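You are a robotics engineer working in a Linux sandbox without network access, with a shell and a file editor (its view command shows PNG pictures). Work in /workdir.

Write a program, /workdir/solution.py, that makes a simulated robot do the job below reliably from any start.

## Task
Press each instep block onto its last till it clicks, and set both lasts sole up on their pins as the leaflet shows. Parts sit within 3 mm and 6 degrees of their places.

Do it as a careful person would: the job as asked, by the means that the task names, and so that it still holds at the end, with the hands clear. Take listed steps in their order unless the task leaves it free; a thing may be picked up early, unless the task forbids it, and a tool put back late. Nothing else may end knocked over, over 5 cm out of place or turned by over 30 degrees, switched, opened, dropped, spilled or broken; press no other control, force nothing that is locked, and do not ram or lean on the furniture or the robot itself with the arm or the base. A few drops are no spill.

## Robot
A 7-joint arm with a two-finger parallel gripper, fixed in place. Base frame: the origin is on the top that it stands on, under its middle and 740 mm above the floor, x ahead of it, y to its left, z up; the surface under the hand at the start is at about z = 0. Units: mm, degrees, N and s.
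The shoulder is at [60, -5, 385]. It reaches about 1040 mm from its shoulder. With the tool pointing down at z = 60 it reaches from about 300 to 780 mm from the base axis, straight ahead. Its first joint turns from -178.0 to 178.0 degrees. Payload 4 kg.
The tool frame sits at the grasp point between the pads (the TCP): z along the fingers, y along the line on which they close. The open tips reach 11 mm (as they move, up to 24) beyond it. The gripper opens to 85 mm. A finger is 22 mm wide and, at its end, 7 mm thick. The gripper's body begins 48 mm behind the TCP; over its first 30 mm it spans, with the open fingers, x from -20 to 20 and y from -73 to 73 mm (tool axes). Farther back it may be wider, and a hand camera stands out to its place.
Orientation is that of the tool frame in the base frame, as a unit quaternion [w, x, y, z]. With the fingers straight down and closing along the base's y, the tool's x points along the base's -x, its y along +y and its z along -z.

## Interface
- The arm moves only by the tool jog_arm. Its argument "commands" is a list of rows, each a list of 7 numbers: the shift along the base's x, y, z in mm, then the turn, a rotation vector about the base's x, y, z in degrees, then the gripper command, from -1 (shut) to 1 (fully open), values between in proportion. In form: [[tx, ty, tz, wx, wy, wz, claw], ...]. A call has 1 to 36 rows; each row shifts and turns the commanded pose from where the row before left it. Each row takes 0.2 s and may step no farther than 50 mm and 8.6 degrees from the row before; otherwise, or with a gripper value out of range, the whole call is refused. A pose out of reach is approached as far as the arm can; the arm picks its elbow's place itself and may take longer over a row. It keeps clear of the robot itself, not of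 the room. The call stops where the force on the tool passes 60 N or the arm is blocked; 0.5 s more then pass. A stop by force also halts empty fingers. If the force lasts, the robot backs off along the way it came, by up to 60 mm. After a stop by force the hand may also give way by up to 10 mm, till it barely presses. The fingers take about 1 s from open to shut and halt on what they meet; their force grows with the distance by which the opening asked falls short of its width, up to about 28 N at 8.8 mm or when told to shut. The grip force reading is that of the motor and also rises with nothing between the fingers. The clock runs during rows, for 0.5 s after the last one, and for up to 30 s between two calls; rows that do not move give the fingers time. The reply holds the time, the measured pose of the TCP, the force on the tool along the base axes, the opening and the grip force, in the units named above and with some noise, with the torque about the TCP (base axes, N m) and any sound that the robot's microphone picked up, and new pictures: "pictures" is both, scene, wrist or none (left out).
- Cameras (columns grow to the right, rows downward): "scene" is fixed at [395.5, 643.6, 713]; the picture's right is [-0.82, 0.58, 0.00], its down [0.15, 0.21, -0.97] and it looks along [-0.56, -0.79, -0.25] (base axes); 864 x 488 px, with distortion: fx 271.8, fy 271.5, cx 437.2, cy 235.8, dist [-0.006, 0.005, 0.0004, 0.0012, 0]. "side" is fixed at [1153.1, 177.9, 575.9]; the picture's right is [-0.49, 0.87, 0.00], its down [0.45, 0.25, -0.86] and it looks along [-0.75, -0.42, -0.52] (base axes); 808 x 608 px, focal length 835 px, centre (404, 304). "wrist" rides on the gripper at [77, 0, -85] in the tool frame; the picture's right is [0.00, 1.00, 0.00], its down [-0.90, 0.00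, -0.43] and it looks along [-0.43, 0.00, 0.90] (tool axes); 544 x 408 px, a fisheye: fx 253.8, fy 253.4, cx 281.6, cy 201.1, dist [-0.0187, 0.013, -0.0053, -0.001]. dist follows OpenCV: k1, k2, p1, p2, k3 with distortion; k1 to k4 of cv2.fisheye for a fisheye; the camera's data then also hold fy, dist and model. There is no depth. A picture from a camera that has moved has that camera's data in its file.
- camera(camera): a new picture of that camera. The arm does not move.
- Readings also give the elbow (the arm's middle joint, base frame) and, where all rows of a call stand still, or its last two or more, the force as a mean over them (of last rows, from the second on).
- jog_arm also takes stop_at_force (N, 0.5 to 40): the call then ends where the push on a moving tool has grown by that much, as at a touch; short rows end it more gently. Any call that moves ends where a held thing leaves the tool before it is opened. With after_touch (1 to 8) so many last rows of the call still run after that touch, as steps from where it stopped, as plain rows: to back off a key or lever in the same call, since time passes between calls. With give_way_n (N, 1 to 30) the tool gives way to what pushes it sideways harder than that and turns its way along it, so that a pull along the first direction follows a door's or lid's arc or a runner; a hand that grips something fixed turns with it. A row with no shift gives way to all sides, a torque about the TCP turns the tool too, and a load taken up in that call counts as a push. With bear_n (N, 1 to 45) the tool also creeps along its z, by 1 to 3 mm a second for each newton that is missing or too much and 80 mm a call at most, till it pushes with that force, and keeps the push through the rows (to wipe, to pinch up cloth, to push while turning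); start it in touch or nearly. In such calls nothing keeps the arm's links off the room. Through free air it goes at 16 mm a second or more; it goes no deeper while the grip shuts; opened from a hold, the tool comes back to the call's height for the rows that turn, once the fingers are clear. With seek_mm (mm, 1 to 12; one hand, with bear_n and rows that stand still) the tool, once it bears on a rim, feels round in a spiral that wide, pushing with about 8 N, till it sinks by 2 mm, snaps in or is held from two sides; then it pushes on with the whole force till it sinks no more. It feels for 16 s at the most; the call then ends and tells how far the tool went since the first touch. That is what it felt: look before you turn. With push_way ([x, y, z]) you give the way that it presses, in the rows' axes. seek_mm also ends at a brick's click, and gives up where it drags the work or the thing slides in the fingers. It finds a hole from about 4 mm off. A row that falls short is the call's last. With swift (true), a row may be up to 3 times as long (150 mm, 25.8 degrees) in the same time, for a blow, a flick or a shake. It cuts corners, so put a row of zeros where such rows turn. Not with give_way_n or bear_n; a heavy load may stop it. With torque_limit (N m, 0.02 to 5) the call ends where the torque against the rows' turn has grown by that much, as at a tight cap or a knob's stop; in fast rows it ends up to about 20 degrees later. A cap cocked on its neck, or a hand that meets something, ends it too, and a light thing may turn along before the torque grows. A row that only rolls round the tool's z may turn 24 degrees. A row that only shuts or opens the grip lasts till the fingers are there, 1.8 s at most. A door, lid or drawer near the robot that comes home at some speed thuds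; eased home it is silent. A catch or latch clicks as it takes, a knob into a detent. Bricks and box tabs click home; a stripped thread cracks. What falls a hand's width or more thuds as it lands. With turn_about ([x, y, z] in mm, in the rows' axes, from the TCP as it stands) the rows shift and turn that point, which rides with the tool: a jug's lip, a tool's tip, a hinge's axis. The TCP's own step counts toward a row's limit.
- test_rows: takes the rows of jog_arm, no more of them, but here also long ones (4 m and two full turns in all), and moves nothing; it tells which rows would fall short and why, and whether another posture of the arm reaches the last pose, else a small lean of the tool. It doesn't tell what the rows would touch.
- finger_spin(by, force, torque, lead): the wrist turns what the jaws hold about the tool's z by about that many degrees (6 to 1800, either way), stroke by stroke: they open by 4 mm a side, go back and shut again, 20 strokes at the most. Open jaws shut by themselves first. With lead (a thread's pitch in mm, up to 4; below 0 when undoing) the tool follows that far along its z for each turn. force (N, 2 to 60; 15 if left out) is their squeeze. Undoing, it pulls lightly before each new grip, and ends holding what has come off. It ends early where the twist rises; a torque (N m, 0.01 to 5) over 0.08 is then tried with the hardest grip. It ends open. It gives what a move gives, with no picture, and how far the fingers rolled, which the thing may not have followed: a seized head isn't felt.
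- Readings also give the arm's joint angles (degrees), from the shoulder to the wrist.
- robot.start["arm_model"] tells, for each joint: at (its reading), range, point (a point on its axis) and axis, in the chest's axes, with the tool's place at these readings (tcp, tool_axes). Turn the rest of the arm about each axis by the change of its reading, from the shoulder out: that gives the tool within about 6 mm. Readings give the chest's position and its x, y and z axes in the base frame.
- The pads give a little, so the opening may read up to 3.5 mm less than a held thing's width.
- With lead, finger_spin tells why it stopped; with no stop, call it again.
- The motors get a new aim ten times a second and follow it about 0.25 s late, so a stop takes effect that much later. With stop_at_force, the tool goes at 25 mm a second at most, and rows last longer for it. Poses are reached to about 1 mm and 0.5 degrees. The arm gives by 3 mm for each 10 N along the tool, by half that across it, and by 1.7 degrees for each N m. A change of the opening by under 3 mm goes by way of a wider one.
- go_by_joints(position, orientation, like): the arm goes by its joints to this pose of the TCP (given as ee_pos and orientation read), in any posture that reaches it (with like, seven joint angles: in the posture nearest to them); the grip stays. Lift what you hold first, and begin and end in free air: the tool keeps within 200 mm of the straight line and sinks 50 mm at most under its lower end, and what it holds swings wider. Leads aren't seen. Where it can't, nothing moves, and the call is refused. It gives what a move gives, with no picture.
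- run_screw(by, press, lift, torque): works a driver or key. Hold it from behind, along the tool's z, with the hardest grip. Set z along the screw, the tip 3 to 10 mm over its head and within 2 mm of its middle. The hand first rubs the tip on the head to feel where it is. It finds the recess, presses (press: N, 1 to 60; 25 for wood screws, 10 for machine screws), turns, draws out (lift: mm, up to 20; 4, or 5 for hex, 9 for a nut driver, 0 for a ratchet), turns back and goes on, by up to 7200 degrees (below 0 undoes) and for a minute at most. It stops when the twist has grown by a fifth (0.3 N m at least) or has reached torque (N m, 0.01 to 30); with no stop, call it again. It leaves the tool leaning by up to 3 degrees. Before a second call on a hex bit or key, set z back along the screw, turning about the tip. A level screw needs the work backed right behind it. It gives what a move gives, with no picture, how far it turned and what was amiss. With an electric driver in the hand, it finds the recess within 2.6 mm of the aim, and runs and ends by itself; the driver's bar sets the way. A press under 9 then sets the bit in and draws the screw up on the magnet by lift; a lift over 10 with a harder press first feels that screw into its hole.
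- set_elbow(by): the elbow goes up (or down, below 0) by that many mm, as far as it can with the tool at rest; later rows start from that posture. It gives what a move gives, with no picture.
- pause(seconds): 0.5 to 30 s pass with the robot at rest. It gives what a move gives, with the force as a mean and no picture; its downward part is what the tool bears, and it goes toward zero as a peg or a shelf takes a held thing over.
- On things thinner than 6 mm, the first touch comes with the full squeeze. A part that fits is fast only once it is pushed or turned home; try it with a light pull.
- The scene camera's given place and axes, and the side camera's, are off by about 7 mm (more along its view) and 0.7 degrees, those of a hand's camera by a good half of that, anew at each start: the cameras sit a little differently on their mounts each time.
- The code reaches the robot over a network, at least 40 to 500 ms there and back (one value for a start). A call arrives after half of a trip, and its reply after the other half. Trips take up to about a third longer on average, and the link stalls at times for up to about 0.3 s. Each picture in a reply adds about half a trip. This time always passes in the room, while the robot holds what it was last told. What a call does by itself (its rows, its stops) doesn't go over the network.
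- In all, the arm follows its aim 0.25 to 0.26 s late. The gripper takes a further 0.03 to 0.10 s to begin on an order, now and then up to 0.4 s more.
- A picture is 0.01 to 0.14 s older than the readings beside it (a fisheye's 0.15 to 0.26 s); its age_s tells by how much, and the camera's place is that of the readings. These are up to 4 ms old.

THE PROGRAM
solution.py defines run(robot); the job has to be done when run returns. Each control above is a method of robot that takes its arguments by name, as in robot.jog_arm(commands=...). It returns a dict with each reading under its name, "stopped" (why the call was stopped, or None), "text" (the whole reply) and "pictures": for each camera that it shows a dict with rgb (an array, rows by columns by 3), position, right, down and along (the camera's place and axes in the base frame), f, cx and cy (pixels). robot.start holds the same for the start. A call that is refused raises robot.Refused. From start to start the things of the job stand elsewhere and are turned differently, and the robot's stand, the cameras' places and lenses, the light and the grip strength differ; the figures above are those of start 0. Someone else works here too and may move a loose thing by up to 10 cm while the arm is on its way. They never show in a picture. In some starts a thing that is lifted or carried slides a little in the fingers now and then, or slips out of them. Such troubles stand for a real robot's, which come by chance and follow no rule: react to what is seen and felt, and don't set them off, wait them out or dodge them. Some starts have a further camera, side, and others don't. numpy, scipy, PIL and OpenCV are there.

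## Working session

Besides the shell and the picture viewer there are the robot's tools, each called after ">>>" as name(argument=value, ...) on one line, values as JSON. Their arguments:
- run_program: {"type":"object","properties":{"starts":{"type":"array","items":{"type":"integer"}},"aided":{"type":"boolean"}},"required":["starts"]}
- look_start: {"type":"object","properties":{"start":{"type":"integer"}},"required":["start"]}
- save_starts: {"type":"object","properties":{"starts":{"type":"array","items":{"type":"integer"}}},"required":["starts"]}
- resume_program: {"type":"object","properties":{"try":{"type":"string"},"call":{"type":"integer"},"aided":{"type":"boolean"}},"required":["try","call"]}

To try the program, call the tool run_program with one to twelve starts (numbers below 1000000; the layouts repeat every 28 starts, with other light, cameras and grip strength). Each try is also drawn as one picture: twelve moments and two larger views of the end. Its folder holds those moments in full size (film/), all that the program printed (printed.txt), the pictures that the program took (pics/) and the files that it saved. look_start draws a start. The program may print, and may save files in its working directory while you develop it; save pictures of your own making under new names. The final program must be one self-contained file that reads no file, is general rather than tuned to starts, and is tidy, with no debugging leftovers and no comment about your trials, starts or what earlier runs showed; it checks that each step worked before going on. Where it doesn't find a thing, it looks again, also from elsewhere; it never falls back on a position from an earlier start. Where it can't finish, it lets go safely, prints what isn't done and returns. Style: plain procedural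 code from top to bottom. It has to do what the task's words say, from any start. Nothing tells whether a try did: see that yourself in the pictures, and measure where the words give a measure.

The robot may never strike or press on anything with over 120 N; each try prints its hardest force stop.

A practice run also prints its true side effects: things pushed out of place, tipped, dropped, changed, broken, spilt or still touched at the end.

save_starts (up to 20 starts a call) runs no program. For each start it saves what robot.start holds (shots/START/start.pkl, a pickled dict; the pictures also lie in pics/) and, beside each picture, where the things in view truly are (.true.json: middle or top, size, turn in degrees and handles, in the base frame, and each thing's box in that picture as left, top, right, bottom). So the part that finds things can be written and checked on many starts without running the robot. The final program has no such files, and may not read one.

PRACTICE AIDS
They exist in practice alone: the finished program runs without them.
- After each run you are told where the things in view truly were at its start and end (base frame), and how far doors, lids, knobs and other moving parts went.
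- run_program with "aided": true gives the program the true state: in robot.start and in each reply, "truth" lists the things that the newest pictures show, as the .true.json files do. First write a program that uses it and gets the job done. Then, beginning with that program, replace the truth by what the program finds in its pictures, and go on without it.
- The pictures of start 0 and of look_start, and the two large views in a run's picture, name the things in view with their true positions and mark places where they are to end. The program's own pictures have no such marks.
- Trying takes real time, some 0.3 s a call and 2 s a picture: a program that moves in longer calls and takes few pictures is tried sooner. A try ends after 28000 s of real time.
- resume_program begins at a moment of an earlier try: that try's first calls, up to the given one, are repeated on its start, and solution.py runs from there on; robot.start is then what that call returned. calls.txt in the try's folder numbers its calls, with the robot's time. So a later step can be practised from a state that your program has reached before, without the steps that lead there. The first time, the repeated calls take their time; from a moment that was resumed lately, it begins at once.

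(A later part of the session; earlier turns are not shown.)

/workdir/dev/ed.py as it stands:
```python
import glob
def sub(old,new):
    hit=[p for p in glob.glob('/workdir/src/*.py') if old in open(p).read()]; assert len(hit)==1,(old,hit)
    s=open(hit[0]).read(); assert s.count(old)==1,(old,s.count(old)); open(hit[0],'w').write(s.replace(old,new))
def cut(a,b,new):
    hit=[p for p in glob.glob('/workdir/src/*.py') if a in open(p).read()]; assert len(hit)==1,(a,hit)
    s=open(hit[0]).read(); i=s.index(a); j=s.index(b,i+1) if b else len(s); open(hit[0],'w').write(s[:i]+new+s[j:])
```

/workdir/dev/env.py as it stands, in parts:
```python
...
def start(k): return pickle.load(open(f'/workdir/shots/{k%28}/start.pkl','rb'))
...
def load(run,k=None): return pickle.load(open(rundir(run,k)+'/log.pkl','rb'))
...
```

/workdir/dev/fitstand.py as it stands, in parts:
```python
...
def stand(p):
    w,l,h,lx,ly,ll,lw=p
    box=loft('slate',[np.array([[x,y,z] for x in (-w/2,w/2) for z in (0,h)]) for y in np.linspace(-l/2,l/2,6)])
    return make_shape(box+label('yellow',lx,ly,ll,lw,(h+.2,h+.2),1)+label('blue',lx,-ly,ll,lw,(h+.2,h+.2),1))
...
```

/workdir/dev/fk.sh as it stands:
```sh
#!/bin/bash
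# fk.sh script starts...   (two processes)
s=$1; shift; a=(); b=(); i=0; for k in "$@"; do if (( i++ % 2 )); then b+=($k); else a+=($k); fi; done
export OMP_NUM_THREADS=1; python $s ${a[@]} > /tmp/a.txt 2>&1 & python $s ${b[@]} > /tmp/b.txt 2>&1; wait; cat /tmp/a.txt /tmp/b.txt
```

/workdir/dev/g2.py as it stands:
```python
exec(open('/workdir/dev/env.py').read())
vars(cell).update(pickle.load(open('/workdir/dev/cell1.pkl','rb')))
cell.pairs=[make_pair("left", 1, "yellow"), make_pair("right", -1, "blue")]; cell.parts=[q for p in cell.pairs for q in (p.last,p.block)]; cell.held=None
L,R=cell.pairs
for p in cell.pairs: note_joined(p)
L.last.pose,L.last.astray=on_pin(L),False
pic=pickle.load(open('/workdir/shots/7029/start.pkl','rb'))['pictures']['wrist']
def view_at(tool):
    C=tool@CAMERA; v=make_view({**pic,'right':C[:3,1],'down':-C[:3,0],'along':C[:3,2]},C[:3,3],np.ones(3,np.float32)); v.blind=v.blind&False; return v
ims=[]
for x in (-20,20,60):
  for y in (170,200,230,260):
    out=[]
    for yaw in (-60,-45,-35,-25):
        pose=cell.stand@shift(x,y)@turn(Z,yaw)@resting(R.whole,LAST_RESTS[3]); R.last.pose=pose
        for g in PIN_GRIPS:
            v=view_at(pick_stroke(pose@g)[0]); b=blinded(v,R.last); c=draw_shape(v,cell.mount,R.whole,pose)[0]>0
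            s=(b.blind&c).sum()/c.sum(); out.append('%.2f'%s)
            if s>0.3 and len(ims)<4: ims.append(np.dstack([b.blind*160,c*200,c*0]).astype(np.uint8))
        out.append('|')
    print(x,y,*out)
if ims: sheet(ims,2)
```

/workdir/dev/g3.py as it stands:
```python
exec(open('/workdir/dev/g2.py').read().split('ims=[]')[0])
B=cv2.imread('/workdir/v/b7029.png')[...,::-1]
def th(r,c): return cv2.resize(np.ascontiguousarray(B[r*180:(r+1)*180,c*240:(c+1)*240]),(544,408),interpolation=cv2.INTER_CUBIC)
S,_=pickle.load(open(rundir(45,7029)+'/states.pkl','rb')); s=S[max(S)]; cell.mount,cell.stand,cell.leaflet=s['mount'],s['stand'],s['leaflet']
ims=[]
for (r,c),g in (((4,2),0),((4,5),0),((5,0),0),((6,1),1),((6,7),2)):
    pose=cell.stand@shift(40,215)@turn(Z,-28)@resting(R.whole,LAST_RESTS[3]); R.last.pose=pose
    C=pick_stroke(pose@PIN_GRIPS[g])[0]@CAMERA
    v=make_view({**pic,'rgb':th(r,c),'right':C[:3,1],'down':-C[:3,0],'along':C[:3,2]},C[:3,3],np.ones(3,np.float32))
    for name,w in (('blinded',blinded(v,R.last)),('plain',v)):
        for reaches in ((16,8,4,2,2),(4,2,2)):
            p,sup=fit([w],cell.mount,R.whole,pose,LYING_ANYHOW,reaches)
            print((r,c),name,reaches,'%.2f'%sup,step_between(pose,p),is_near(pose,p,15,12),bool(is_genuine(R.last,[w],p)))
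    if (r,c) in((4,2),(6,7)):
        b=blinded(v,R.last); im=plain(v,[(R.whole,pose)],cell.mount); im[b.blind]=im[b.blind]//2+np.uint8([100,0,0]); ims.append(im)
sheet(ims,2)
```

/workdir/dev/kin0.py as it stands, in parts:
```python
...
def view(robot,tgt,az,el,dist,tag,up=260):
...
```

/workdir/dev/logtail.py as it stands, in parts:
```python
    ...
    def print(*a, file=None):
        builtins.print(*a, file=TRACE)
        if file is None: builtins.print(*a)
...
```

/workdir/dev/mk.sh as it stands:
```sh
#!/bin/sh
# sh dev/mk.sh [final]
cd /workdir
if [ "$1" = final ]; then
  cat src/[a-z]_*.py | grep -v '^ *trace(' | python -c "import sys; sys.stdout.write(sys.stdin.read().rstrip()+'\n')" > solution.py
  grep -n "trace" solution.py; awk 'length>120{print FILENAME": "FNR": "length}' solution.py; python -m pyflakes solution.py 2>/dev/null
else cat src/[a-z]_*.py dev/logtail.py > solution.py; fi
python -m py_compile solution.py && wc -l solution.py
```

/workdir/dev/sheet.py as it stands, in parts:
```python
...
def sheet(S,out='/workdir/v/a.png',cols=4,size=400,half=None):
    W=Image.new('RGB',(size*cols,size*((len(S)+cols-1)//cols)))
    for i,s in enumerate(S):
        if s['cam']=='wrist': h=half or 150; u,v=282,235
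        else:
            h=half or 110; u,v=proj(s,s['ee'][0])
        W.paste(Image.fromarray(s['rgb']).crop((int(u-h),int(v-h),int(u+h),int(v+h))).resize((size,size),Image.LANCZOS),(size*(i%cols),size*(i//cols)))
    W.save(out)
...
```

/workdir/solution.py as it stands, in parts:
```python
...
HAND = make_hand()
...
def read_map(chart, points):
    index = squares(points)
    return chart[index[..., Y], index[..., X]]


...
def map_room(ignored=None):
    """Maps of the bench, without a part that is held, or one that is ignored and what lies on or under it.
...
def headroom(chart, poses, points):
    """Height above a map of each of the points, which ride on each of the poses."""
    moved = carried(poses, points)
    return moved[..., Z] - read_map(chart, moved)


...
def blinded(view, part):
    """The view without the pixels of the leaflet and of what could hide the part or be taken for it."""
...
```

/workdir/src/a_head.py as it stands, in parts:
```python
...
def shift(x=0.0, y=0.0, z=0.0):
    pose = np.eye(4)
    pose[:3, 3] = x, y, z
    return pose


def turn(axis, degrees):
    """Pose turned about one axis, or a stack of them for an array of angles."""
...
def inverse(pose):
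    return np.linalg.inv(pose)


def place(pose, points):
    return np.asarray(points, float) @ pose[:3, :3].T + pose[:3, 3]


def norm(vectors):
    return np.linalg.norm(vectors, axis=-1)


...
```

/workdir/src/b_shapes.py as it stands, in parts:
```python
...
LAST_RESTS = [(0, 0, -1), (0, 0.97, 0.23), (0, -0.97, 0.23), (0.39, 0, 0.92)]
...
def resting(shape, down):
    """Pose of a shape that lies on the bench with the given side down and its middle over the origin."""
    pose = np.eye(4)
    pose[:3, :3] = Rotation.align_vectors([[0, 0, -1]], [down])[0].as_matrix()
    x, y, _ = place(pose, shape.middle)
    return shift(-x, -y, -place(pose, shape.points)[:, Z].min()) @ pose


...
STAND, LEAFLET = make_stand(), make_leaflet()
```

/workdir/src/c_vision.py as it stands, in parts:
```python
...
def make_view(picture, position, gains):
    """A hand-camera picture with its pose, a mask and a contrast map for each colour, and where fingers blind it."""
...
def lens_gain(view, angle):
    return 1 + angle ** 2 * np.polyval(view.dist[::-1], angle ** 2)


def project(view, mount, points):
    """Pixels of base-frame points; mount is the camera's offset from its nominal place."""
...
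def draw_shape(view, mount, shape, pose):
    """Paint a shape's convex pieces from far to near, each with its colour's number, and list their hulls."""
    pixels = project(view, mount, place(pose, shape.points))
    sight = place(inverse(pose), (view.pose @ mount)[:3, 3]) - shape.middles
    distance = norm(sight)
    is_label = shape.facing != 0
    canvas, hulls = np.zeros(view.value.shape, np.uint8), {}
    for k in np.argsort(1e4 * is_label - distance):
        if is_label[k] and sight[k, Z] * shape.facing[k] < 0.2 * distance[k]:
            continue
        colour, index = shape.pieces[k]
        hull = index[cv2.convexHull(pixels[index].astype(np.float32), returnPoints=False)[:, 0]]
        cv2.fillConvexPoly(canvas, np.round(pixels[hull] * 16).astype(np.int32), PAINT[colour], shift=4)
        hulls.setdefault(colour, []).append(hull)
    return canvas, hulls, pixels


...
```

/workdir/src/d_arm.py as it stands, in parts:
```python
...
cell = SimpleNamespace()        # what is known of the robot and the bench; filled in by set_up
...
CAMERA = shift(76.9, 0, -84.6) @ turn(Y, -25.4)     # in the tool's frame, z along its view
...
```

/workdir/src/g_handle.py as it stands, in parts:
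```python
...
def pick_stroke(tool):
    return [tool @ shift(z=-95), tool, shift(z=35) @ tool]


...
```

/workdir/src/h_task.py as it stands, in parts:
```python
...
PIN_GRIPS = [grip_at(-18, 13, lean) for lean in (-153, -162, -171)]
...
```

View /workdir/v/a.png

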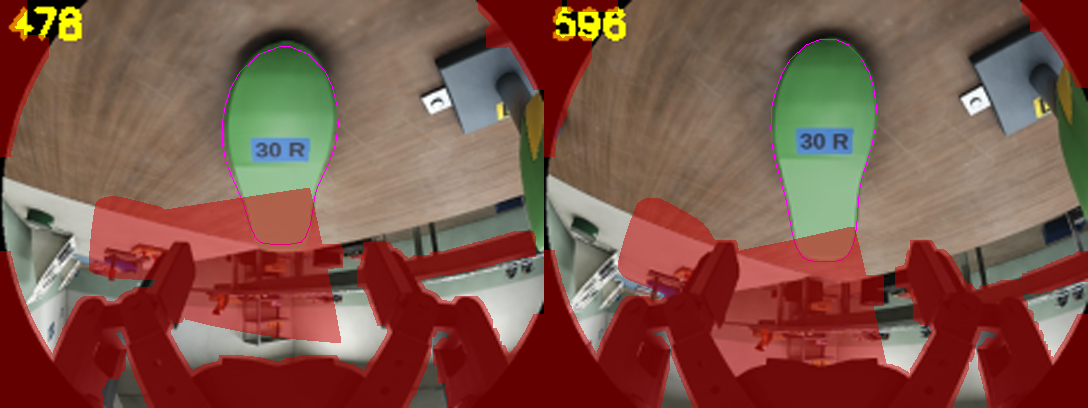

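```bash
cd /workdir; cat > dev/g4.py <<'E'
exec(open('/workdir/dev/env.py').read())
A=np.array([0.9,1.0,1.1,1.2,1.3,1.4,1.6])
for p in sorted(glob.glob('/workdir/shots/*/start.pkl'),key=lambda p:int(p.split('/')[-2])):
    w=pickle.load(open(p,'rb'))['pictures']['wrist']; v=SimpleNamespace(dist=w['dist'])
    lit=np.argwhere(cv2.medianBlur(np.asarray(w['rgb']).max(axis=2),5)>25)
    print(p.split('/')[-2],w['f'],w['dist'],(A*lens_gain(v,A)*w['f']).round(),'lit radius %.0f'%norm(lit-[w['cy'],w['cx']]).max())
E
python dev/g4.py
```

```text
0 253.8 [-0.02  0.01 -0.01 -0.  ] [226. 251. 275. 298. 321. 341. 368.] lit radius 281
1 253.8 [-0.02  0.01 -0.01 -0.  ] [226. 251. 275. 298. 321. 341. 368.] lit radius 281
2 253.8 [-0.02  0.01 -0.01 -0.  ] [226. 251. 275. 298. 321. 341. 368.] lit radius 282
3 253.8 [-0.02  0.01 -0.01 -0.  ] [226. 251. 275. 298. 321. 341. 368.] lit radius 281
4 253.8 [-0.02  0.01 -0.01 -0.  ] [226. 251. 275. 298. 321. 341. 368.] lit radius 282
5 253.8 [-0.02  0.01 -0.01 -0.  ] [226. 251. 275. 298. 321. 341. 368.] lit radius 282
6 253.8 [-0.02  0.01 -0.01 -0.  ] [226. 251. 275. 298. 321. 341. 368.] lit radius 281
7 253.8 [-0.02  0.01 -0.01 -0.  ] [226. 251. 275. 298. 321. 341. 368.] lit radius 281
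8 253.8 [-0.02  0.01 -0.01 -0.  ] [226. 251. 275. 298. 321. 341. 368.] lit radius 281
9 253.8 [-0.02  0.01 -0.01 -0.  ] [226. 251. 275. 298. 321. 341. 368.] lit radius 281
10 253.8 [-0.02  0.01 -0.01 -0.  ] [226. 251. 275. 298. 321. 341. 368.] lit radius 280
11 253.8 [-0.02  0.01 -0.01 -0.  ] [226. 251. 275. 298. 321. 341. 368.] lit radius 281
12 253.8 [-0.02  0.01 -0.01 -0.  ] [226. 251. 275. 298. 321. 341. 368.] lit radius 282
13 253.8 [-0.02  0.01 -0.01 -0.  ] [226. 251. 275. 298. 321. 341. 368.] lit radius 280
14 253.8 [-0.02  0.01 -0.01 -0.  ] [226. 251. 275. 298. 321. 341. 368.] lit radius 281
15 253.8 [-0.02  0.01 -0.01 -0.  ] [226. 251. 275. 298. 321. 341. 368.] lit radius 280
16 253.8 [-0.02  0.01 -0.01 -0.  ] [226. 251. 275. 298. 321. 341. 368.] lit radius 280
17 253.8 [-0.02  0.01 -0.01 -0.  ] [226. 251. 275. 298. 321. 341. 368.] lit radius 281
18 253.8 [-0.02  0.01 -0.01 -0.  ] [226. 251. 275. 298. 321. 341. 368.] lit radius 281
19 253.8 [-0.02  0.01 -0.01 -0.  ] [226. 251. 275. 298. 321. 341. 368.] lit radius 281
20 253.8 [-0.02  0.01 -0.01 -0.  ] [226. 251. 275. 298. 321. 341. 368.] lit radius 281
21 253.8 [-0.02  0.01 -0.01 -0.  ] [226. 251. 275. 298. 321. 341. 368.] lit radius 281
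22 253.8 [-0.02  0.01 -0.01 -0.  ] [226. 251. 275. 298. 321. 341. 368.] lit radius 282
23 253.8 [-0.02  0.01 -0.01 -0.  ] [226. 251. 275. 298. 321. 341. 368.] lit radius 282
24 253.8 [-0.02  0.01 -0.01 -0.  ] [226. 251. 275. 298. 321. 341. 368.] lit radius 281
25 253.8 [-0.02  0.01 -0.01 -0.  ] [226. 251. 275. 298. 321. 341. 368.] lit radius 281
26 253.8 [-0.02  0.01 -0.01 -0.  ] [226. 251. 275. 298. 321. 341. 368.] lit radius 281
27 253.8 [-0.02  0.01 -0.01 -0.  ] [226. 251. 275. 298. 321. 341. 368.] lit radius 281
5000 253.8 [-0.02  0.01 -0.01 -0.  ] [226. 251. 275. 298. 321. 341. 368.] lit radius 282
5001 253.8 [-0.02  0.01 -0.01 -0.  ] [226. 251. 275. 298. 321. 341. 368.] lit radius 281
5002 253.8 [-0.02  0.01 -0.01 -0.  ] [226. 251. 275. 298. 321. 341. 368.] lit radius 281
5003 253.8 [-0.02  0.01 -0.01 -0.  ] [226. 251. 275. 298. 321. 341. 368.] lit radius 282
5004 253.8 [-0.02  0.01 -0.01 -0.  ] [226. 251. 275. 298. 321. 341. 368.] lit radius 280
5005 253.8 [-0.02  0.01 -0.01 -0.  ] [226. 251. 275. 298. 321. 341. 368.] lit radius 281
5006 253.8 [-0.02  0.01 -0.01 -0.  ] [226. 251. 275. 298. 321. 341. 368.] lit radius 281
5007 253.8 [-0.02  0.01 -0.01 -0.  ] [226. 251. 275. 298. 321. 341. 368.] lit radius 282
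5008 253.8 [-0.02  0.01 -0.01 -0.  ] [226. 251. 275. 298. 321. 341. 368.] lit radius 282
5009 253.8 [-0.02  0.01 -0.01 -0.  ] [226. 251. 275. 298. 321. 341. 368.] lit radius 282
5010 253.8 [-0.02  0.01 -0.01 -0.  ] [226. 251. 275. 298. 321. 341. 368.] lit radius 281
5011 253.8 [-0.02  0.01 -0.01 -0.  ] [226. 251. 275. 298. 321. 341. 368.] lit radius 281
5012 253.8 [-0.02  0.01 -0.01 -0.  ] [226. 251. 275. 298. 321. 341. 368.] lit radius 281
5013 253.8 [-0.02  0.01 -0.01 -0.  ] [226. 251. 275. 298. 321. 341. 368.] lit radius 281
5014 253.8 [-0.02  0.01 -0.01 -0.  ] [226. 251. 275. 298. 321. 341. 368.] lit radius 281
5015 253.8 [-0.02  0.01 -0.01 -0.  ] [226. 251. 275. 298. 321. 341. 368.] lit radius 281
5016 253.8 [-0.02  0.01 -0.01 -0.  ] [226. 251. 275. 298. 321. 341. 368.] lit radius 281
5017 253.8 [-0.02  0.01 -0.01 -0.  ] [226. 251. 275. 298. 321. 341. 368.] lit radius 282
5018 253.8 [-0.02  0.01 -0.01 -0.  ] [226. 251. 275. 298. 321. 341. 368.] lit radius 282
5019 253.8 [-0.02  0.01 -0.01 -0.  ] [226. 251. 275. 298. 321. 341. 368.] lit radius 281
5020 253.8 [-0.02  0.01 -0.01 -0.  ] [226. 251. 275. 298. 321. 341. 368.] lit radius 281
5021 253.8 [-0.02  0.01 -0.01 -0.  ] [226. 251. 275. 298. 321. 341. 368.] lit radius 281
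5022 253.8 [-0.02  0.01 -0.01 -0.  ] [226. 251. 275. 298. 321. 341. 368.] lit radius 281
5023 253.8 [-0.02  0.01 -0.01 -0.  ] [226. 251. 275. 298. 321. 341. 368.] lit radius 281
5024 253.8 [-0.02  0.01 -0.01 -0.  ] [226. 251. 275. 298. 321. 341. 368.] lit radius 281
5025 253.8 [-0.02  0.01 -0.01 -0.  ] [226. 251. 275. 298. 321. 341. 368.] lit radius 281
5026 253.8 [-0.02  0.01 -0.01 -0.  ] [226. 251. 275. 298. 321. 341. 368.] lit radius 281
5027 253.8 [-0.02  0.01 -0.01 -0.  ] [226. 251. 275. 298. 321. 341. 368.] lit radius 281
5028 253.8 [-0.02  0.01 -0.01 -0.  ] [226. 251. 275. 298. 321. 341. 368.] lit radius 281
5029 253.8 [-0.02  0.01 -0.01 -0.  ] [226. 251. 275. 298. 321. 341. 368.] lit radius 281
5030 253.8 [-0.02  0.01 -0.01 -0.  ] [226. 251. 275. 298. 321. 341. 368.] lit radius 281
5031 253.8 [-0.02  0.01 -0.01 -0.  ] [226. 251. 275. 298. 321. 341. 368.] lit radius 281
5032 253.8 [-0.02  0.01 -0.01 -0.  ] [226. 251. 275. 298. 321. 341. 368.] lit radius 281
5033 253.8 [-0.02  0.01 -0.01 -0.  ] [226. 251. 275. 298. 321. 341. 368.] lit radius 282
5034 253.8 [-0.02  0.01 -0.01 -0.  ] [226. 251. 275. 298. 321. 341. 368.] lit radius 282
5035 253.8 [-0.02  0.01 -0.01 -0.  ] [226. 251. 275. 298. 321. 341. 368.] lit radius 281
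5036 253.8 [-0.02  0.01 -0.01 -0.  ] [226. 251. 275. 298. 321. 341. 368.] lit radius 280
5037 253.8 [-0.02  0.01 -0.01 -0.  ] [226. 251. 275. 298. 321. 341. 368.] lit radius 282
5038 253.8 [-0.02  0.01 -0.01 -0.  ] [226. 251. 275. 298. 321. 341. 368.] lit radius 282
5039 253.8 [-0.02  0.01 -0.01 -0.  ] [226. 251. 275. 298. 321. 341. 368.] lit radius 282
5040 253.8 [-0.02  0.01 -0.01 -0.  ] [226. 251. 275. 298. 321. 341. 368.] lit radius 281
5041 253.8 [-0.02  0.01 -0.01 -0.  ] [226. 251. 275. 298. 321. 341. 368.] lit radius 281
5042 253.8 [-0.02  0.01 -0.01 -0.  ] [226. 251. 275. 298. 321. 341. 368.] lit radius 282
5043 253.8 [-0.02  0.01 -0.01 -0.  ] [226. 251. 275. 298. 321. 341. 368.] lit radius 282
5044 253.8 [-0.02  0.01 -0.01 -0.  ] [226. 251. 275. 298. 321. 341. 368.] lit radius 282
5045 253.8 [-0.02  0.01 -0.01 -0.  ] [226. 251. 275. 298. 321. 341. 368.] lit radius 282
5046 253.8 [-0.02  0.01 -0.01 -0.  ] [226. 251. 275. 298. 321. 341. 368.] lit radius 281
5047 253.8 [-0.02  0.01 -0.01 -0.  ] [226. 251. 275. 298. 321. 341. 368.] lit radius 281
5048 253.8 [-0.02  0.01 -0.01 -0.  ] [226. 251. 275. 298. 321. 341. 368.] lit radius 280
5049 253.8 [-0.02  0.01 -0.01 -0.  ] [226. 251. 275. 298. 321. 341. 368.] lit radius 281
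5050 253.8 [-0.02  0.01 -0.01 -0.  ] [226. 251. 275. 298. 321. 341. 368.] lit radius 282
5051 253.8 [-0.02  0.01 -0.01 -0.  ] [226. 251. 275. 298. 321. 341. 368.] lit radius 281
5052 253.8 [-0.02  0.01 -0.01 -0.  ] [226. 251. 275. 298. 321. 341. 368.] lit radius 281
5053 253.8 [-0.02  0.01 -0.01 -0.  ] [226. 251. 275. 298. 321. 341. 368.] lit radius 281
5054 253.8 [-0.02  0.01 -0.01 -0.  ] [226. 251. 275. 298. 321. 341. 368.] lit radius 281
5055 253.8 [-0.02  0.01 -0.01 -0.  ] [226. 251. 275. 298. 321. 341. 368.] lit radius 281
5056 253.8 [-0.02  0.01 -0.01 -0.  ] [226. 251. 275. 298. 321. 341. 368.] lit radius 282
5057 253.8 [-0.02  0.01 -0.01 -0.  ] [226. 251. 275. 298. 321. 341. 368.] lit radius 281
5058 253.8 [-0.02  0.01 -0.01 -0.  ] [226. 251. 275. 298. 321. 341. 368.] lit radius 281
5059 253.8 [-0.02  0.01 -0.01 -0.  ] [226. 251. 275. 298. 321. 341. 368.] lit radius 281
7029 253.8 [-0.02  0.01 -0.01 -0.  ] [226. 251. 275. 298. 321. 341. 368.] lit radius 280
```

```bash
cd /workdir; cat > dev/g5.py <<'E'
exec(open('/workdir/dev/g3.py').read().split('ims=[]\nfor (r,c)')[0])
pose=cell.stand@shift(40,215)@turn(Z,-28)@resting(R.whole,LAST_RESTS[3]); R.last.pose=pose
C=pick_stroke(pose@PIN_GRIPS[0])[0]@CAMERA
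v=make_view({**pic,'rgb':th(4,2),'right':C[:3,1],'down':-C[:3,0],'along':C[:3,2]},C[:3,3],np.ones(3,np.float32))
a,h,px=draw_shape(v,cell.mount,LEAFLET,cell.leaflet); b=draw_shape(v,cell.mount,L.whole,L.last.pose)[0]
loc=place(inverse(v.pose@cell.mount)@cell.leaflet,LEAFLET.points)
print('leaflet pixel radius',norm(px-v.centre).min(),norm(px-v.centre).max(),'depth',loc[:,Z].min(),loc[:,Z].max())
print('nearest to backward axis',np.degrees(np.arctan2(norm(loc[:,:2]),-loc[:,Z])).min())
sheet([np.dstack([(m>0)*255]*3).astype(np.uint8) for m in (a,b,v.blind)],3)
E
python dev/g5.py
```

```text
leaflet pixel radius 26.49068888884546 148.32452367227668 depth 379.6942493138169 634.543075771265
nearest to backward axis 146.2963574412754
```

View /workdir/v/a.png

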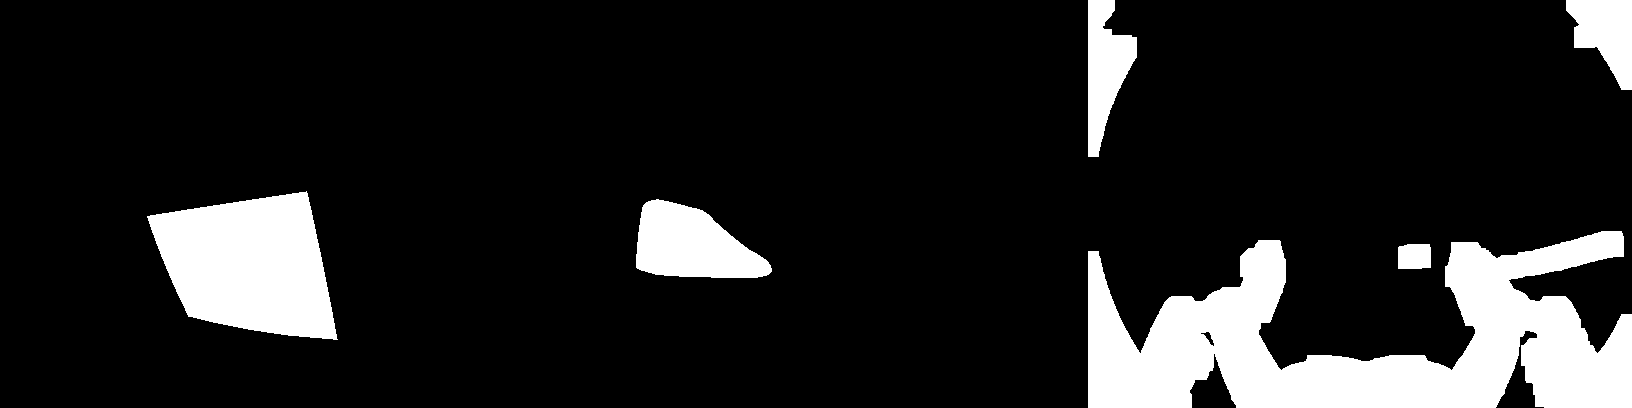

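```bash
cd /workdir; sed -i 's/turn(Z,yaw)@resting/turn(Z,yaw+180)@resting/; s/for yaw in (-60,-45,-35,-25)/for yaw in (-45,-30,-15,0)/' dev/g2.py; python dev/g2.py; sed -i 's/turn(Z,-28)/turn(Z,152)/' dev/g3.py; python dev/g3.py
```

```text
-20 170 1.00 1.00 0.47 | 1.00 1.00 0.00 | 1.00 1.00 0.00 | 0.00 0.00 0.00 |
-20 200 1.00 0.46 0.00 | 1.00 1.00 0.00 | 1.00 1.00 0.00 | 0.00 0.00 0.00 |
-20 230 1.00 0.00 0.00 | 1.00 0.98 0.00 | 1.00 1.00 0.00 | 0.00 0.00 0.00 |
-20 260 1.00 0.00 0.00 | 1.00 1.00 0.00 | 0.00 1.00 0.00 | 0.00 0.00 0.00 |
20 170 1.00 1.00 0.59 | 1.00 1.00 0.00 | 1.00 1.00 0.00 | 0.00 0.00 0.00 |
20 200 1.00 0.19 0.00 | 1.00 1.00 0.00 | 1.00 1.00 0.00 | 0.00 0.00 0.00 |
20 230 1.00 0.14 0.00 | 1.00 1.00 0.00 | 1.00 1.00 0.00 | 0.00 0.00 0.00 |
20 260 1.00 0.20 0.00 | 1.00 1.00 0.00 | 0.00 0.00 0.00 | 0.00 0.00 0.00 |
60 170 1.00 1.00 0.21 | 1.00 1.00 0.00 | 1.00 1.00 0.60 | 0.00 0.00 0.00 |
60 200 1.00 1.00 0.00 | 1.00 1.00 0.00 | 1.00 1.00 0.65 | 0.00 0.00 0.00 |
60 230 1.00 1.00 0.00 | 1.00 1.00 0.00 | 0.00 1.00 0.50 | 0.00 0.00 0.00 |
60 260 1.00 1.00 0.00 | 1.00 1.00 0.00 | 0.00 0.00 0.00 | 0.00 0.00 0.00 |
(4, 2) blinded (16, 8, 4, 2, 2) 0.00 [0. 0. 0. 0. 0. 0.] True False
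(4, 2) blinded (4, 2, 2) 0.00 [0. 0. 0. 0. 0. 0.] True False
(4, 2) plain (16, 8, 4, 2, 2) 0.80 [-0.67 -0.04 -3.8   7.8   2.6   0.05] True True
(4, 2) plain (4, 2, 2) 0.81 [-0.68  0.02 -3.79  7.92  2.62  0.01] True True
(4, 5) blinded (16, 8, 4, 2, 2) 0.00 [0. 0. 0. 0. 0. 0.] True False
(4, 5) blinded (4, 2, 2) 0.00 [0. 0. 0. 0. 0. 0.] True False
(4, 5) plain (16, 8, 4, 2, 2) 0.81 [-0.05 -0.39 -4.54  7.8   3.23  0.34] True True
(4, 5) plain (4, 2, 2) 0.81 [-0.07 -0.39 -4.55  7.81  3.12  0.29] True True
(5, 0) blinded (16, 8, 4, 2, 2) 0.00 [0. 0. 0. 0. 0. 0.] True False
(5, 0) blinded (4, 2, 2) 0.00 [0. 0. 0. 0. 0. 0.] True False
(5, 0) plain (16, 8, 4, 2, 2) 0.78 [-0.13 -1.01 -4.2   7.66  3.06  0.59] True True
(5, 0) plain (4, 2, 2) 0.80 [-0.17 -1.04 -4.19  7.73  2.75  0.42] True True
(6, 1) blinded (16, 8, 4, 2, 2) 0.00 [0. 0. 0. 0. 0. 0.] True False
(6, 1) blinded (4, 2, 2) 0.00 [0. 0. 0. 0. 0. 0.] True False
(6, 1) plain (16, 8, 4, 2, 2) 0.79 [-0.58 -0.2  -0.05 -0.98  0.67  0.28] True True
(6, 1) plain (4, 2, 2) 0.79 [-0.59 -0.22 -0.03 -0.96  0.55  0.22] True True
(6, 7) blinded (16, 8, 4, 2, 2) 0.91 [-0.63 -0.29 -1.04 -0.59  0.75  0.03] True True
(6, 7) blinded (4, 2, 2) 0.90 [-0.61 -0.29 -1.04 -0.59  0.81  0.04] True True
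(6, 7) plain (16, 8, 4, 2, 2) 0.91 [-0.63 -0.29 -1.04 -0.59  0.75  0.03] True True
(6, 7) plain (4, 2, 2) 0.90 [-0.61 -0.29 -1.04 -0.59  0.81  0.04] True True
```

View /workdir/v/a.png

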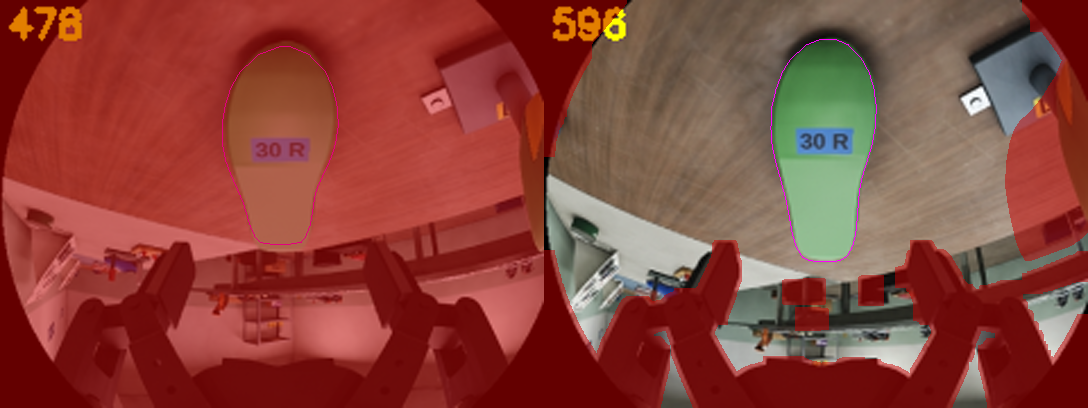

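```bash
cd /workdir; python - <<'E'
exec(open('dev/ed.py').read())
sub('''    """Paint a shape's convex pieces from far to near, each with its colour's number, and list their hulls."""
    pixels = project(view, mount, place(pose, shape.points))
    sight = place(inverse(pose), (view.pose @ mount)[:3, 3]) - shape.middles
    distance = norm(sight)
    is_label = shape.facing != 0
    canvas, hulls = np.zeros(view.value.shape, np.uint8), {}
    for k in np.argsort(1e4 * is_label - distance):
        if is_label[k] and sight[k, Z] * shape.facing[k] < 0.2 * distance[k]:
            continue
''','''    """Paint a shape's convex pieces from far to near, each with its colour's number, and list their hulls."""
    pixels = project(view, mount, place(pose, shape.points))
    camera = inverse(pose) @ view.pose @ mount
    sight = camera[:3, 3] - shape.middles
    distance = norm(sight)
    is_label = shape.facing != 0
    faces_away = is_label & (sight[:, Z] * shape.facing < 0.2 * distance)
    behind_camera = sight @ camera[:3, Z] > 0
    canvas, hulls = np.zeros(view.value.shape, np.uint8), {}
    for k in np.argsort(1e4 * is_label - distance):
        if faces_away[k] or behind_camera[k]:
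            continue
''')
E
python dev/g2.py | head -4; python dev/g3.py | grep blinded; cat dev/t5.py; ls runs/01[789]_start*/log.pkl runs/020_start*/log.pkl | wc -l
```

```text
-20 170 1.00 1.00 0.47 | 0.02 0.41 0.00 | 0.00 0.00 0.00 | 0.00 0.00 0.00 |
-20 200 0.90 0.46 0.00 | 0.00 0.00 0.00 | 0.00 0.00 0.00 | 0.00 0.00 0.00 |
-20 230 0.00 0.00 0.00 | 0.00 0.00 0.00 | 0.00 0.00 0.00 | 0.00 0.00 0.00 |
-20 260 0.00 0.00 0.00 | 0.00 0.00 0.00 | 0.00 0.00 0.00 | 0.00 0.00 0.00 |
(4, 2) blinded (16, 8, 4, 2, 2) 0.80 [-0.67 -0.04 -3.8   7.8   2.6   0.05] True True
(4, 2) blinded (4, 2, 2) 0.81 [-0.68  0.02 -3.79  7.92  2.62  0.01] True True
(4, 5) blinded (16, 8, 4, 2, 2) 0.81 [-0.05 -0.39 -4.54  7.8   3.23  0.34] True True
(4, 5) blinded (4, 2, 2) 0.81 [-0.07 -0.39 -4.55  7.81  3.12  0.29] True True
(5, 0) blinded (16, 8, 4, 2, 2) 0.78 [-0.13 -1.01 -4.2   7.66  3.06  0.59] True True
(5, 0) blinded (4, 2, 2) 0.80 [-0.17 -1.04 -4.19  7.73  2.75  0.42] True True
(6, 1) blinded (16, 8, 4, 2, 2) 0.79 [-0.58 -0.2  -0.05 -0.98  0.67  0.28] True True
(6, 1) blinded (4, 2, 2) 0.79 [-0.59 -0.22 -0.03 -0.96  0.55  0.22] True True
(6, 7) blinded (16, 8, 4, 2, 2) 0.91 [-0.63 -0.29 -1.04 -0.59  0.75  0.03] True True
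(6, 7) blinded (4, 2, 2) 0.90 [-0.61 -0.29 -1.04 -0.59  0.81  0.04] True True
exec(open('/workdir/dev/env.py').read())
trace=lambda *a:0
for k in map(int,sys.argv[1:]):
    log=surveylog(k); set_up(Replay(log)); V=logviews(log); S=find_stand(V); cell.verbose=False
    cell.mount=calibrate(V,S[:3,3]); cell.stand,s=fit(V,cell.mount,STAND,S,LYING_FLAT,(14,7,3,2))
    cell.leaflet=find_leaflet(V); T=truth(k); t0=time.time()
    for v in V: note_wood(v); T.update({t['name']:t for t in v.reply['truth']})
    note_footprint(STAND,cell.stand); note_footprint(LEAFLET,cell.leaflet)
    t=T['last leaflet']; out='%2d %.2f %.2f leaf %s %.0f'%(k,s,bearing(cell.stand[:,0]),place(inverse(cell.leaflet),t['centre'])[:2].round(),wrap(t['yaw']+90-bearing(cell.leaflet[:,0])))
    for part in cell.parts:
        t=T[part.name.replace('block','instep block')]
        p=find_part(part,V[::-1],part.rests[:1])
        if p is not None: note_found(part,p); out+=' | %s %.1f'%(place(inverse(part.pose),t['centre'])[:2].round(1),wrap(t['yaw']+90-bearing(part.pose[:,0])))
        else: out+=' | MISSING'
    print(out,'%.1fs'%(time.time()-t0),flush=True)
    cell.robot=None; cell.reading={kk:v for kk,v in cell.reading.items() if kk!='pictures'}
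    pickle.dump(vars(cell),open(f'/workdir/dev/cell{k}.pkl','wb'))
28
```

```bash
cd /workdir; cat > dev/g6.py <<'E'
exec(open('/workdir/dev/g2.py').read().split('ims=[]')[0])
rng=np.random.default_rng(1); n=0; S=[]
R.last.pose=None; room=map_room(R.last)
for _ in range(1500):
    pose=cell.stand@shift(rng.uniform(-150,200),rng.uniform(-400,400))@turn(Z,rng.uniform(0,360))@resting(R.whole,LAST_RESTS[3]); R.last.pose=pose
    if read_map(room.space,place(pose,R.whole.points)).min()<5: continue
    for g in PIN_GRIPS:
        st=pick_stroke(pose@g)
        if headroom(room.tight,np.array(st),HAND).min()<-1: continue
        v=view_at(st[0]); c=draw_shape(v,cell.mount,R.whole,pose)[0]>0; S.append((blinded(v,R.last).blind&c).sum()/c.sum())
print(len(S),'allowed poses; most masked %.2f'%max(S))
E
python dev/g6.py; bash dev/fk.sh dev/t5.py $(seq 0 27) 2>&1 | sort -n; sh dev/mk.sh final; diff solution.py dev/solution_043.py
```

```text
1655 allowed poses; most masked 0.31
 0 0.85 -89.94 leaf [1. 6.] -1 | [-0.6 -1. ] -0.6 | [6.2 1. ] 0.6 | [-0.5 -1.4] -0.6 | [5.6 0.4] 0.3 1.8s
 1 0.79 -44.97 leaf [9. 1.] 1 | [0.4 0.1] 0.0 | [5.3 0.5] 0.4 | [-0.9  1. ] 0.2 | [ 6.2 -1.7] 0.0 2.1s
 2 0.78 -44.98 leaf [6. 5.] 1 | [ 0.3 -0.2] 0.2 | [ 5.5 -0.2] 2.1 | [0.3 0.7] -0.6 | [ 6.8 -1.1] -0.1 1.4s
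 3 0.85 -89.95 leaf [ 8. -0.] -0 | [0.3 0.3] 0.7 | [5.9 0.8] -0.1 | [-0.3  0.2] -0.6 | [ 5.  -1.4] -0.4 1.3s
 4 0.79 45.07 leaf [ 8. -0.] -0 | [0.3 1. ] 0.4 | [4.6 2. ] 0.5 | [-0.5 -0.1] -0.1 | [ 5.7 -0.5] 0.1 1.9s
 5 0.75 -44.93 leaf [ 8. -0.] -0 | [-0.2 -0.7] -0.4 | [5.9 0.8] 0.3 | [ 0.1 -0.5] -0.4 | [ 6.5 -1.1] -0.9 1.9s
 6 0.82 -89.98 leaf [-0. -1.] 1 | [-0.7 -0.7] -0.0 | [6.1 0.6] 0.1 | [-0.6  0.3] 0.2 | [ 5.4 -1.1] 0.3 1.8s
 7 0.81 -89.97 leaf [ 4. -5.] -0 | [0.4 0.4] -0.1 | [5.9 2. ] 0.5 | [ 0.4 -0.3] -0.0 | [ 4.1 -1.6] 0.2 1.9s
 8 0.86 -89.96 leaf [4. 2.] -0 | [-0.   0.2] -0.0 | [5.5 1.3] 0.0 | [-0.6  0. ] 0.1 | [ 4.8 -0.8] -1.4 2.5s
 9 0.84 -89.91 leaf [2. 0.] 1 | [-0.4 -0.3] 0.5 | [5.6 0.9] 0.1 | [-0.1 -0. ] -0.5 | [ 5. -1.] -0.5 2.0s
10 0.79 -44.92 leaf [1. 4.] 1 | [-0.3 -0.4] 0.3 | [5.9 1.3] 0.1 | [-0.3 -0.2] -0.4 | [ 5.3 -1.2] -0.6 2.2s
11 0.84 0.08 leaf [3. 1.] 1 | [-0.6 -0.3] 0.2 | [5.3 0.9] -0.1 | [0.1 0.5] -0.2 | [ 5.5 -1.2] -0.3 1.8s
12 0.74 -44.95 leaf [5. 6.] 1 | [-0.   0.3] 0.5 | [6.1 0.3] 1.1 | [-0.5  0.6] -0.2 | [ 5.8 -1.5] -1.9 2.3s
13 0.85 -44.88 leaf [ 9. -1.] -0 | [ 0.5 -0.5] 0.1 | [6.2 0. ] 0.5 | [-0.1  0.3] -0.2 | [ 6.8 -0.7] -0.1 1.4s
14 0.81 -44.88 leaf [ 6. -2.] 2 | [-0.3 -0.8] -0.4 | [5.9 0.7] 0.7 | [-0.9  0.5] -0.1 | [ 4.9 -0.9] -0.0 1.8s
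15 0.84 0.02 leaf [ 5. -4.] 1 | [-0.4  0.4] 0.6 | [6.7 0.3] -0.1 | [-0.7  0.5] 0.3 | [ 6.6 -0.4] -0.3 1.4s
16 0.81 -44.99 leaf [ 8. -2.] 1 | [-0.4  0.5] 0.4 | [5.8 1.3] -0.3 | [ 0.2 -0.6] -0.1 | [ 5.1 -1.1] 0.6 1.9s
17 0.84 0.07 leaf [9. 2.] -0 | [0.1 0.7] -0.1 | [6.3 1.3] 0.7 | [-0.3 -0.3] 0.2 | [ 4.5 -1.7] -0.5 1.7s
18 0.83 -44.96 leaf [5. 3.] -1 | [-0.1 -0.2] -0.5 | [ 5.8 -0.1] 0.1 | [ 0.1 -0.1] -0.3 | [ 5.1 -0.9] -0.2 2.1s
19 0.88 -89.95 leaf [8. 0.] -0 | [-0.4 -0.7] 0.3 | [4.8 1.7] 0.4 | [0.8 0.3] -0.6 | [5.3 0.3] -0.6 1.8s
20 0.83 90.09 leaf [ 8. -0.] -0 | [ 0.3 -0.6] 0.0 | [5.7 1.1] -0.2 | [-0.4 -0.3] -0.3 | [ 5.3 -1.6] -0.6 1.8s
21 0.86 -44.92 leaf [2. 3.] 1 | [-0.4  1.2] 0.1 | [5.7 0.7] -0.1 | [-0.1 -0.5] -0.2 | [ 5.1 -2. ] 0.6 1.8s
22 0.75 -44.90 leaf [ 6. -2.] -0 | [-0.7  0.2] -0.1 | [5.4 1.2] -0.1 | [-0.2  0.7] 0.2 | [ 5.  -1.2] -0.0 1.6s
23 0.77 0.06 leaf [ 2. -4.] -0 | [ 0.  -0.1] -0.3 | [5.2 1.9] 0.7 | [-0.5  0.6] -0.0 | [ 5.5 -0.8] -0.1 2.1s
24 0.83 -44.95 leaf [ 7. -1.] -0 | [-0.2 -0. ] 0.1 | [5.7 0.1] 0.6 | [0.5 0.3] -0.2 | [ 5.1 -1.3] -1.1 2.0s
25 0.69 -89.97 leaf [10. -1.] -1 | [-0.6 -0.3] 0.1 | [4.2 1. ] 0.0 | [-0.1  0.5] -0.6 | [ 4.3 -1. ] -0.7 2.0s
26 0.87 -89.95 leaf [ 2. -0.] -0 | [-0.3  0.2] 0.4 | [5.8 1.1] 0.8 | [-0.2  0.5] 0.2 | [ 5.3 -2.2] -0.3 1.5s
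27 0.83 0.09 leaf [4. 6.] -1 | [ 0.2 -0.3] 0.2 | [5.1 0.9] -0.4 | [-0.   1.2] -0.3 | [ 5.6 -0.8] -0.7 2.0s
1818 solution.py
304,305c304
<     camera = inverse(pose) @ view.pose @ mount
<     sight = camera[:3, 3] - shape.middles
---
>     sight = place(inverse(pose), (view.pose @ mount)[:3, 3]) - shape.middles
308,309d306
<     faces_away = is_label & (sight[:, Z] * shape.facing < 0.2 * distance)
<     behind_camera = sight @ camera[:3, Z] > 0
312c309
<         if faces_away[k] or behind_camera[k]:
---
>         if is_label[k] and sight[k, Z] * shape.facing[k] < 0.2 * distance[k]:
```

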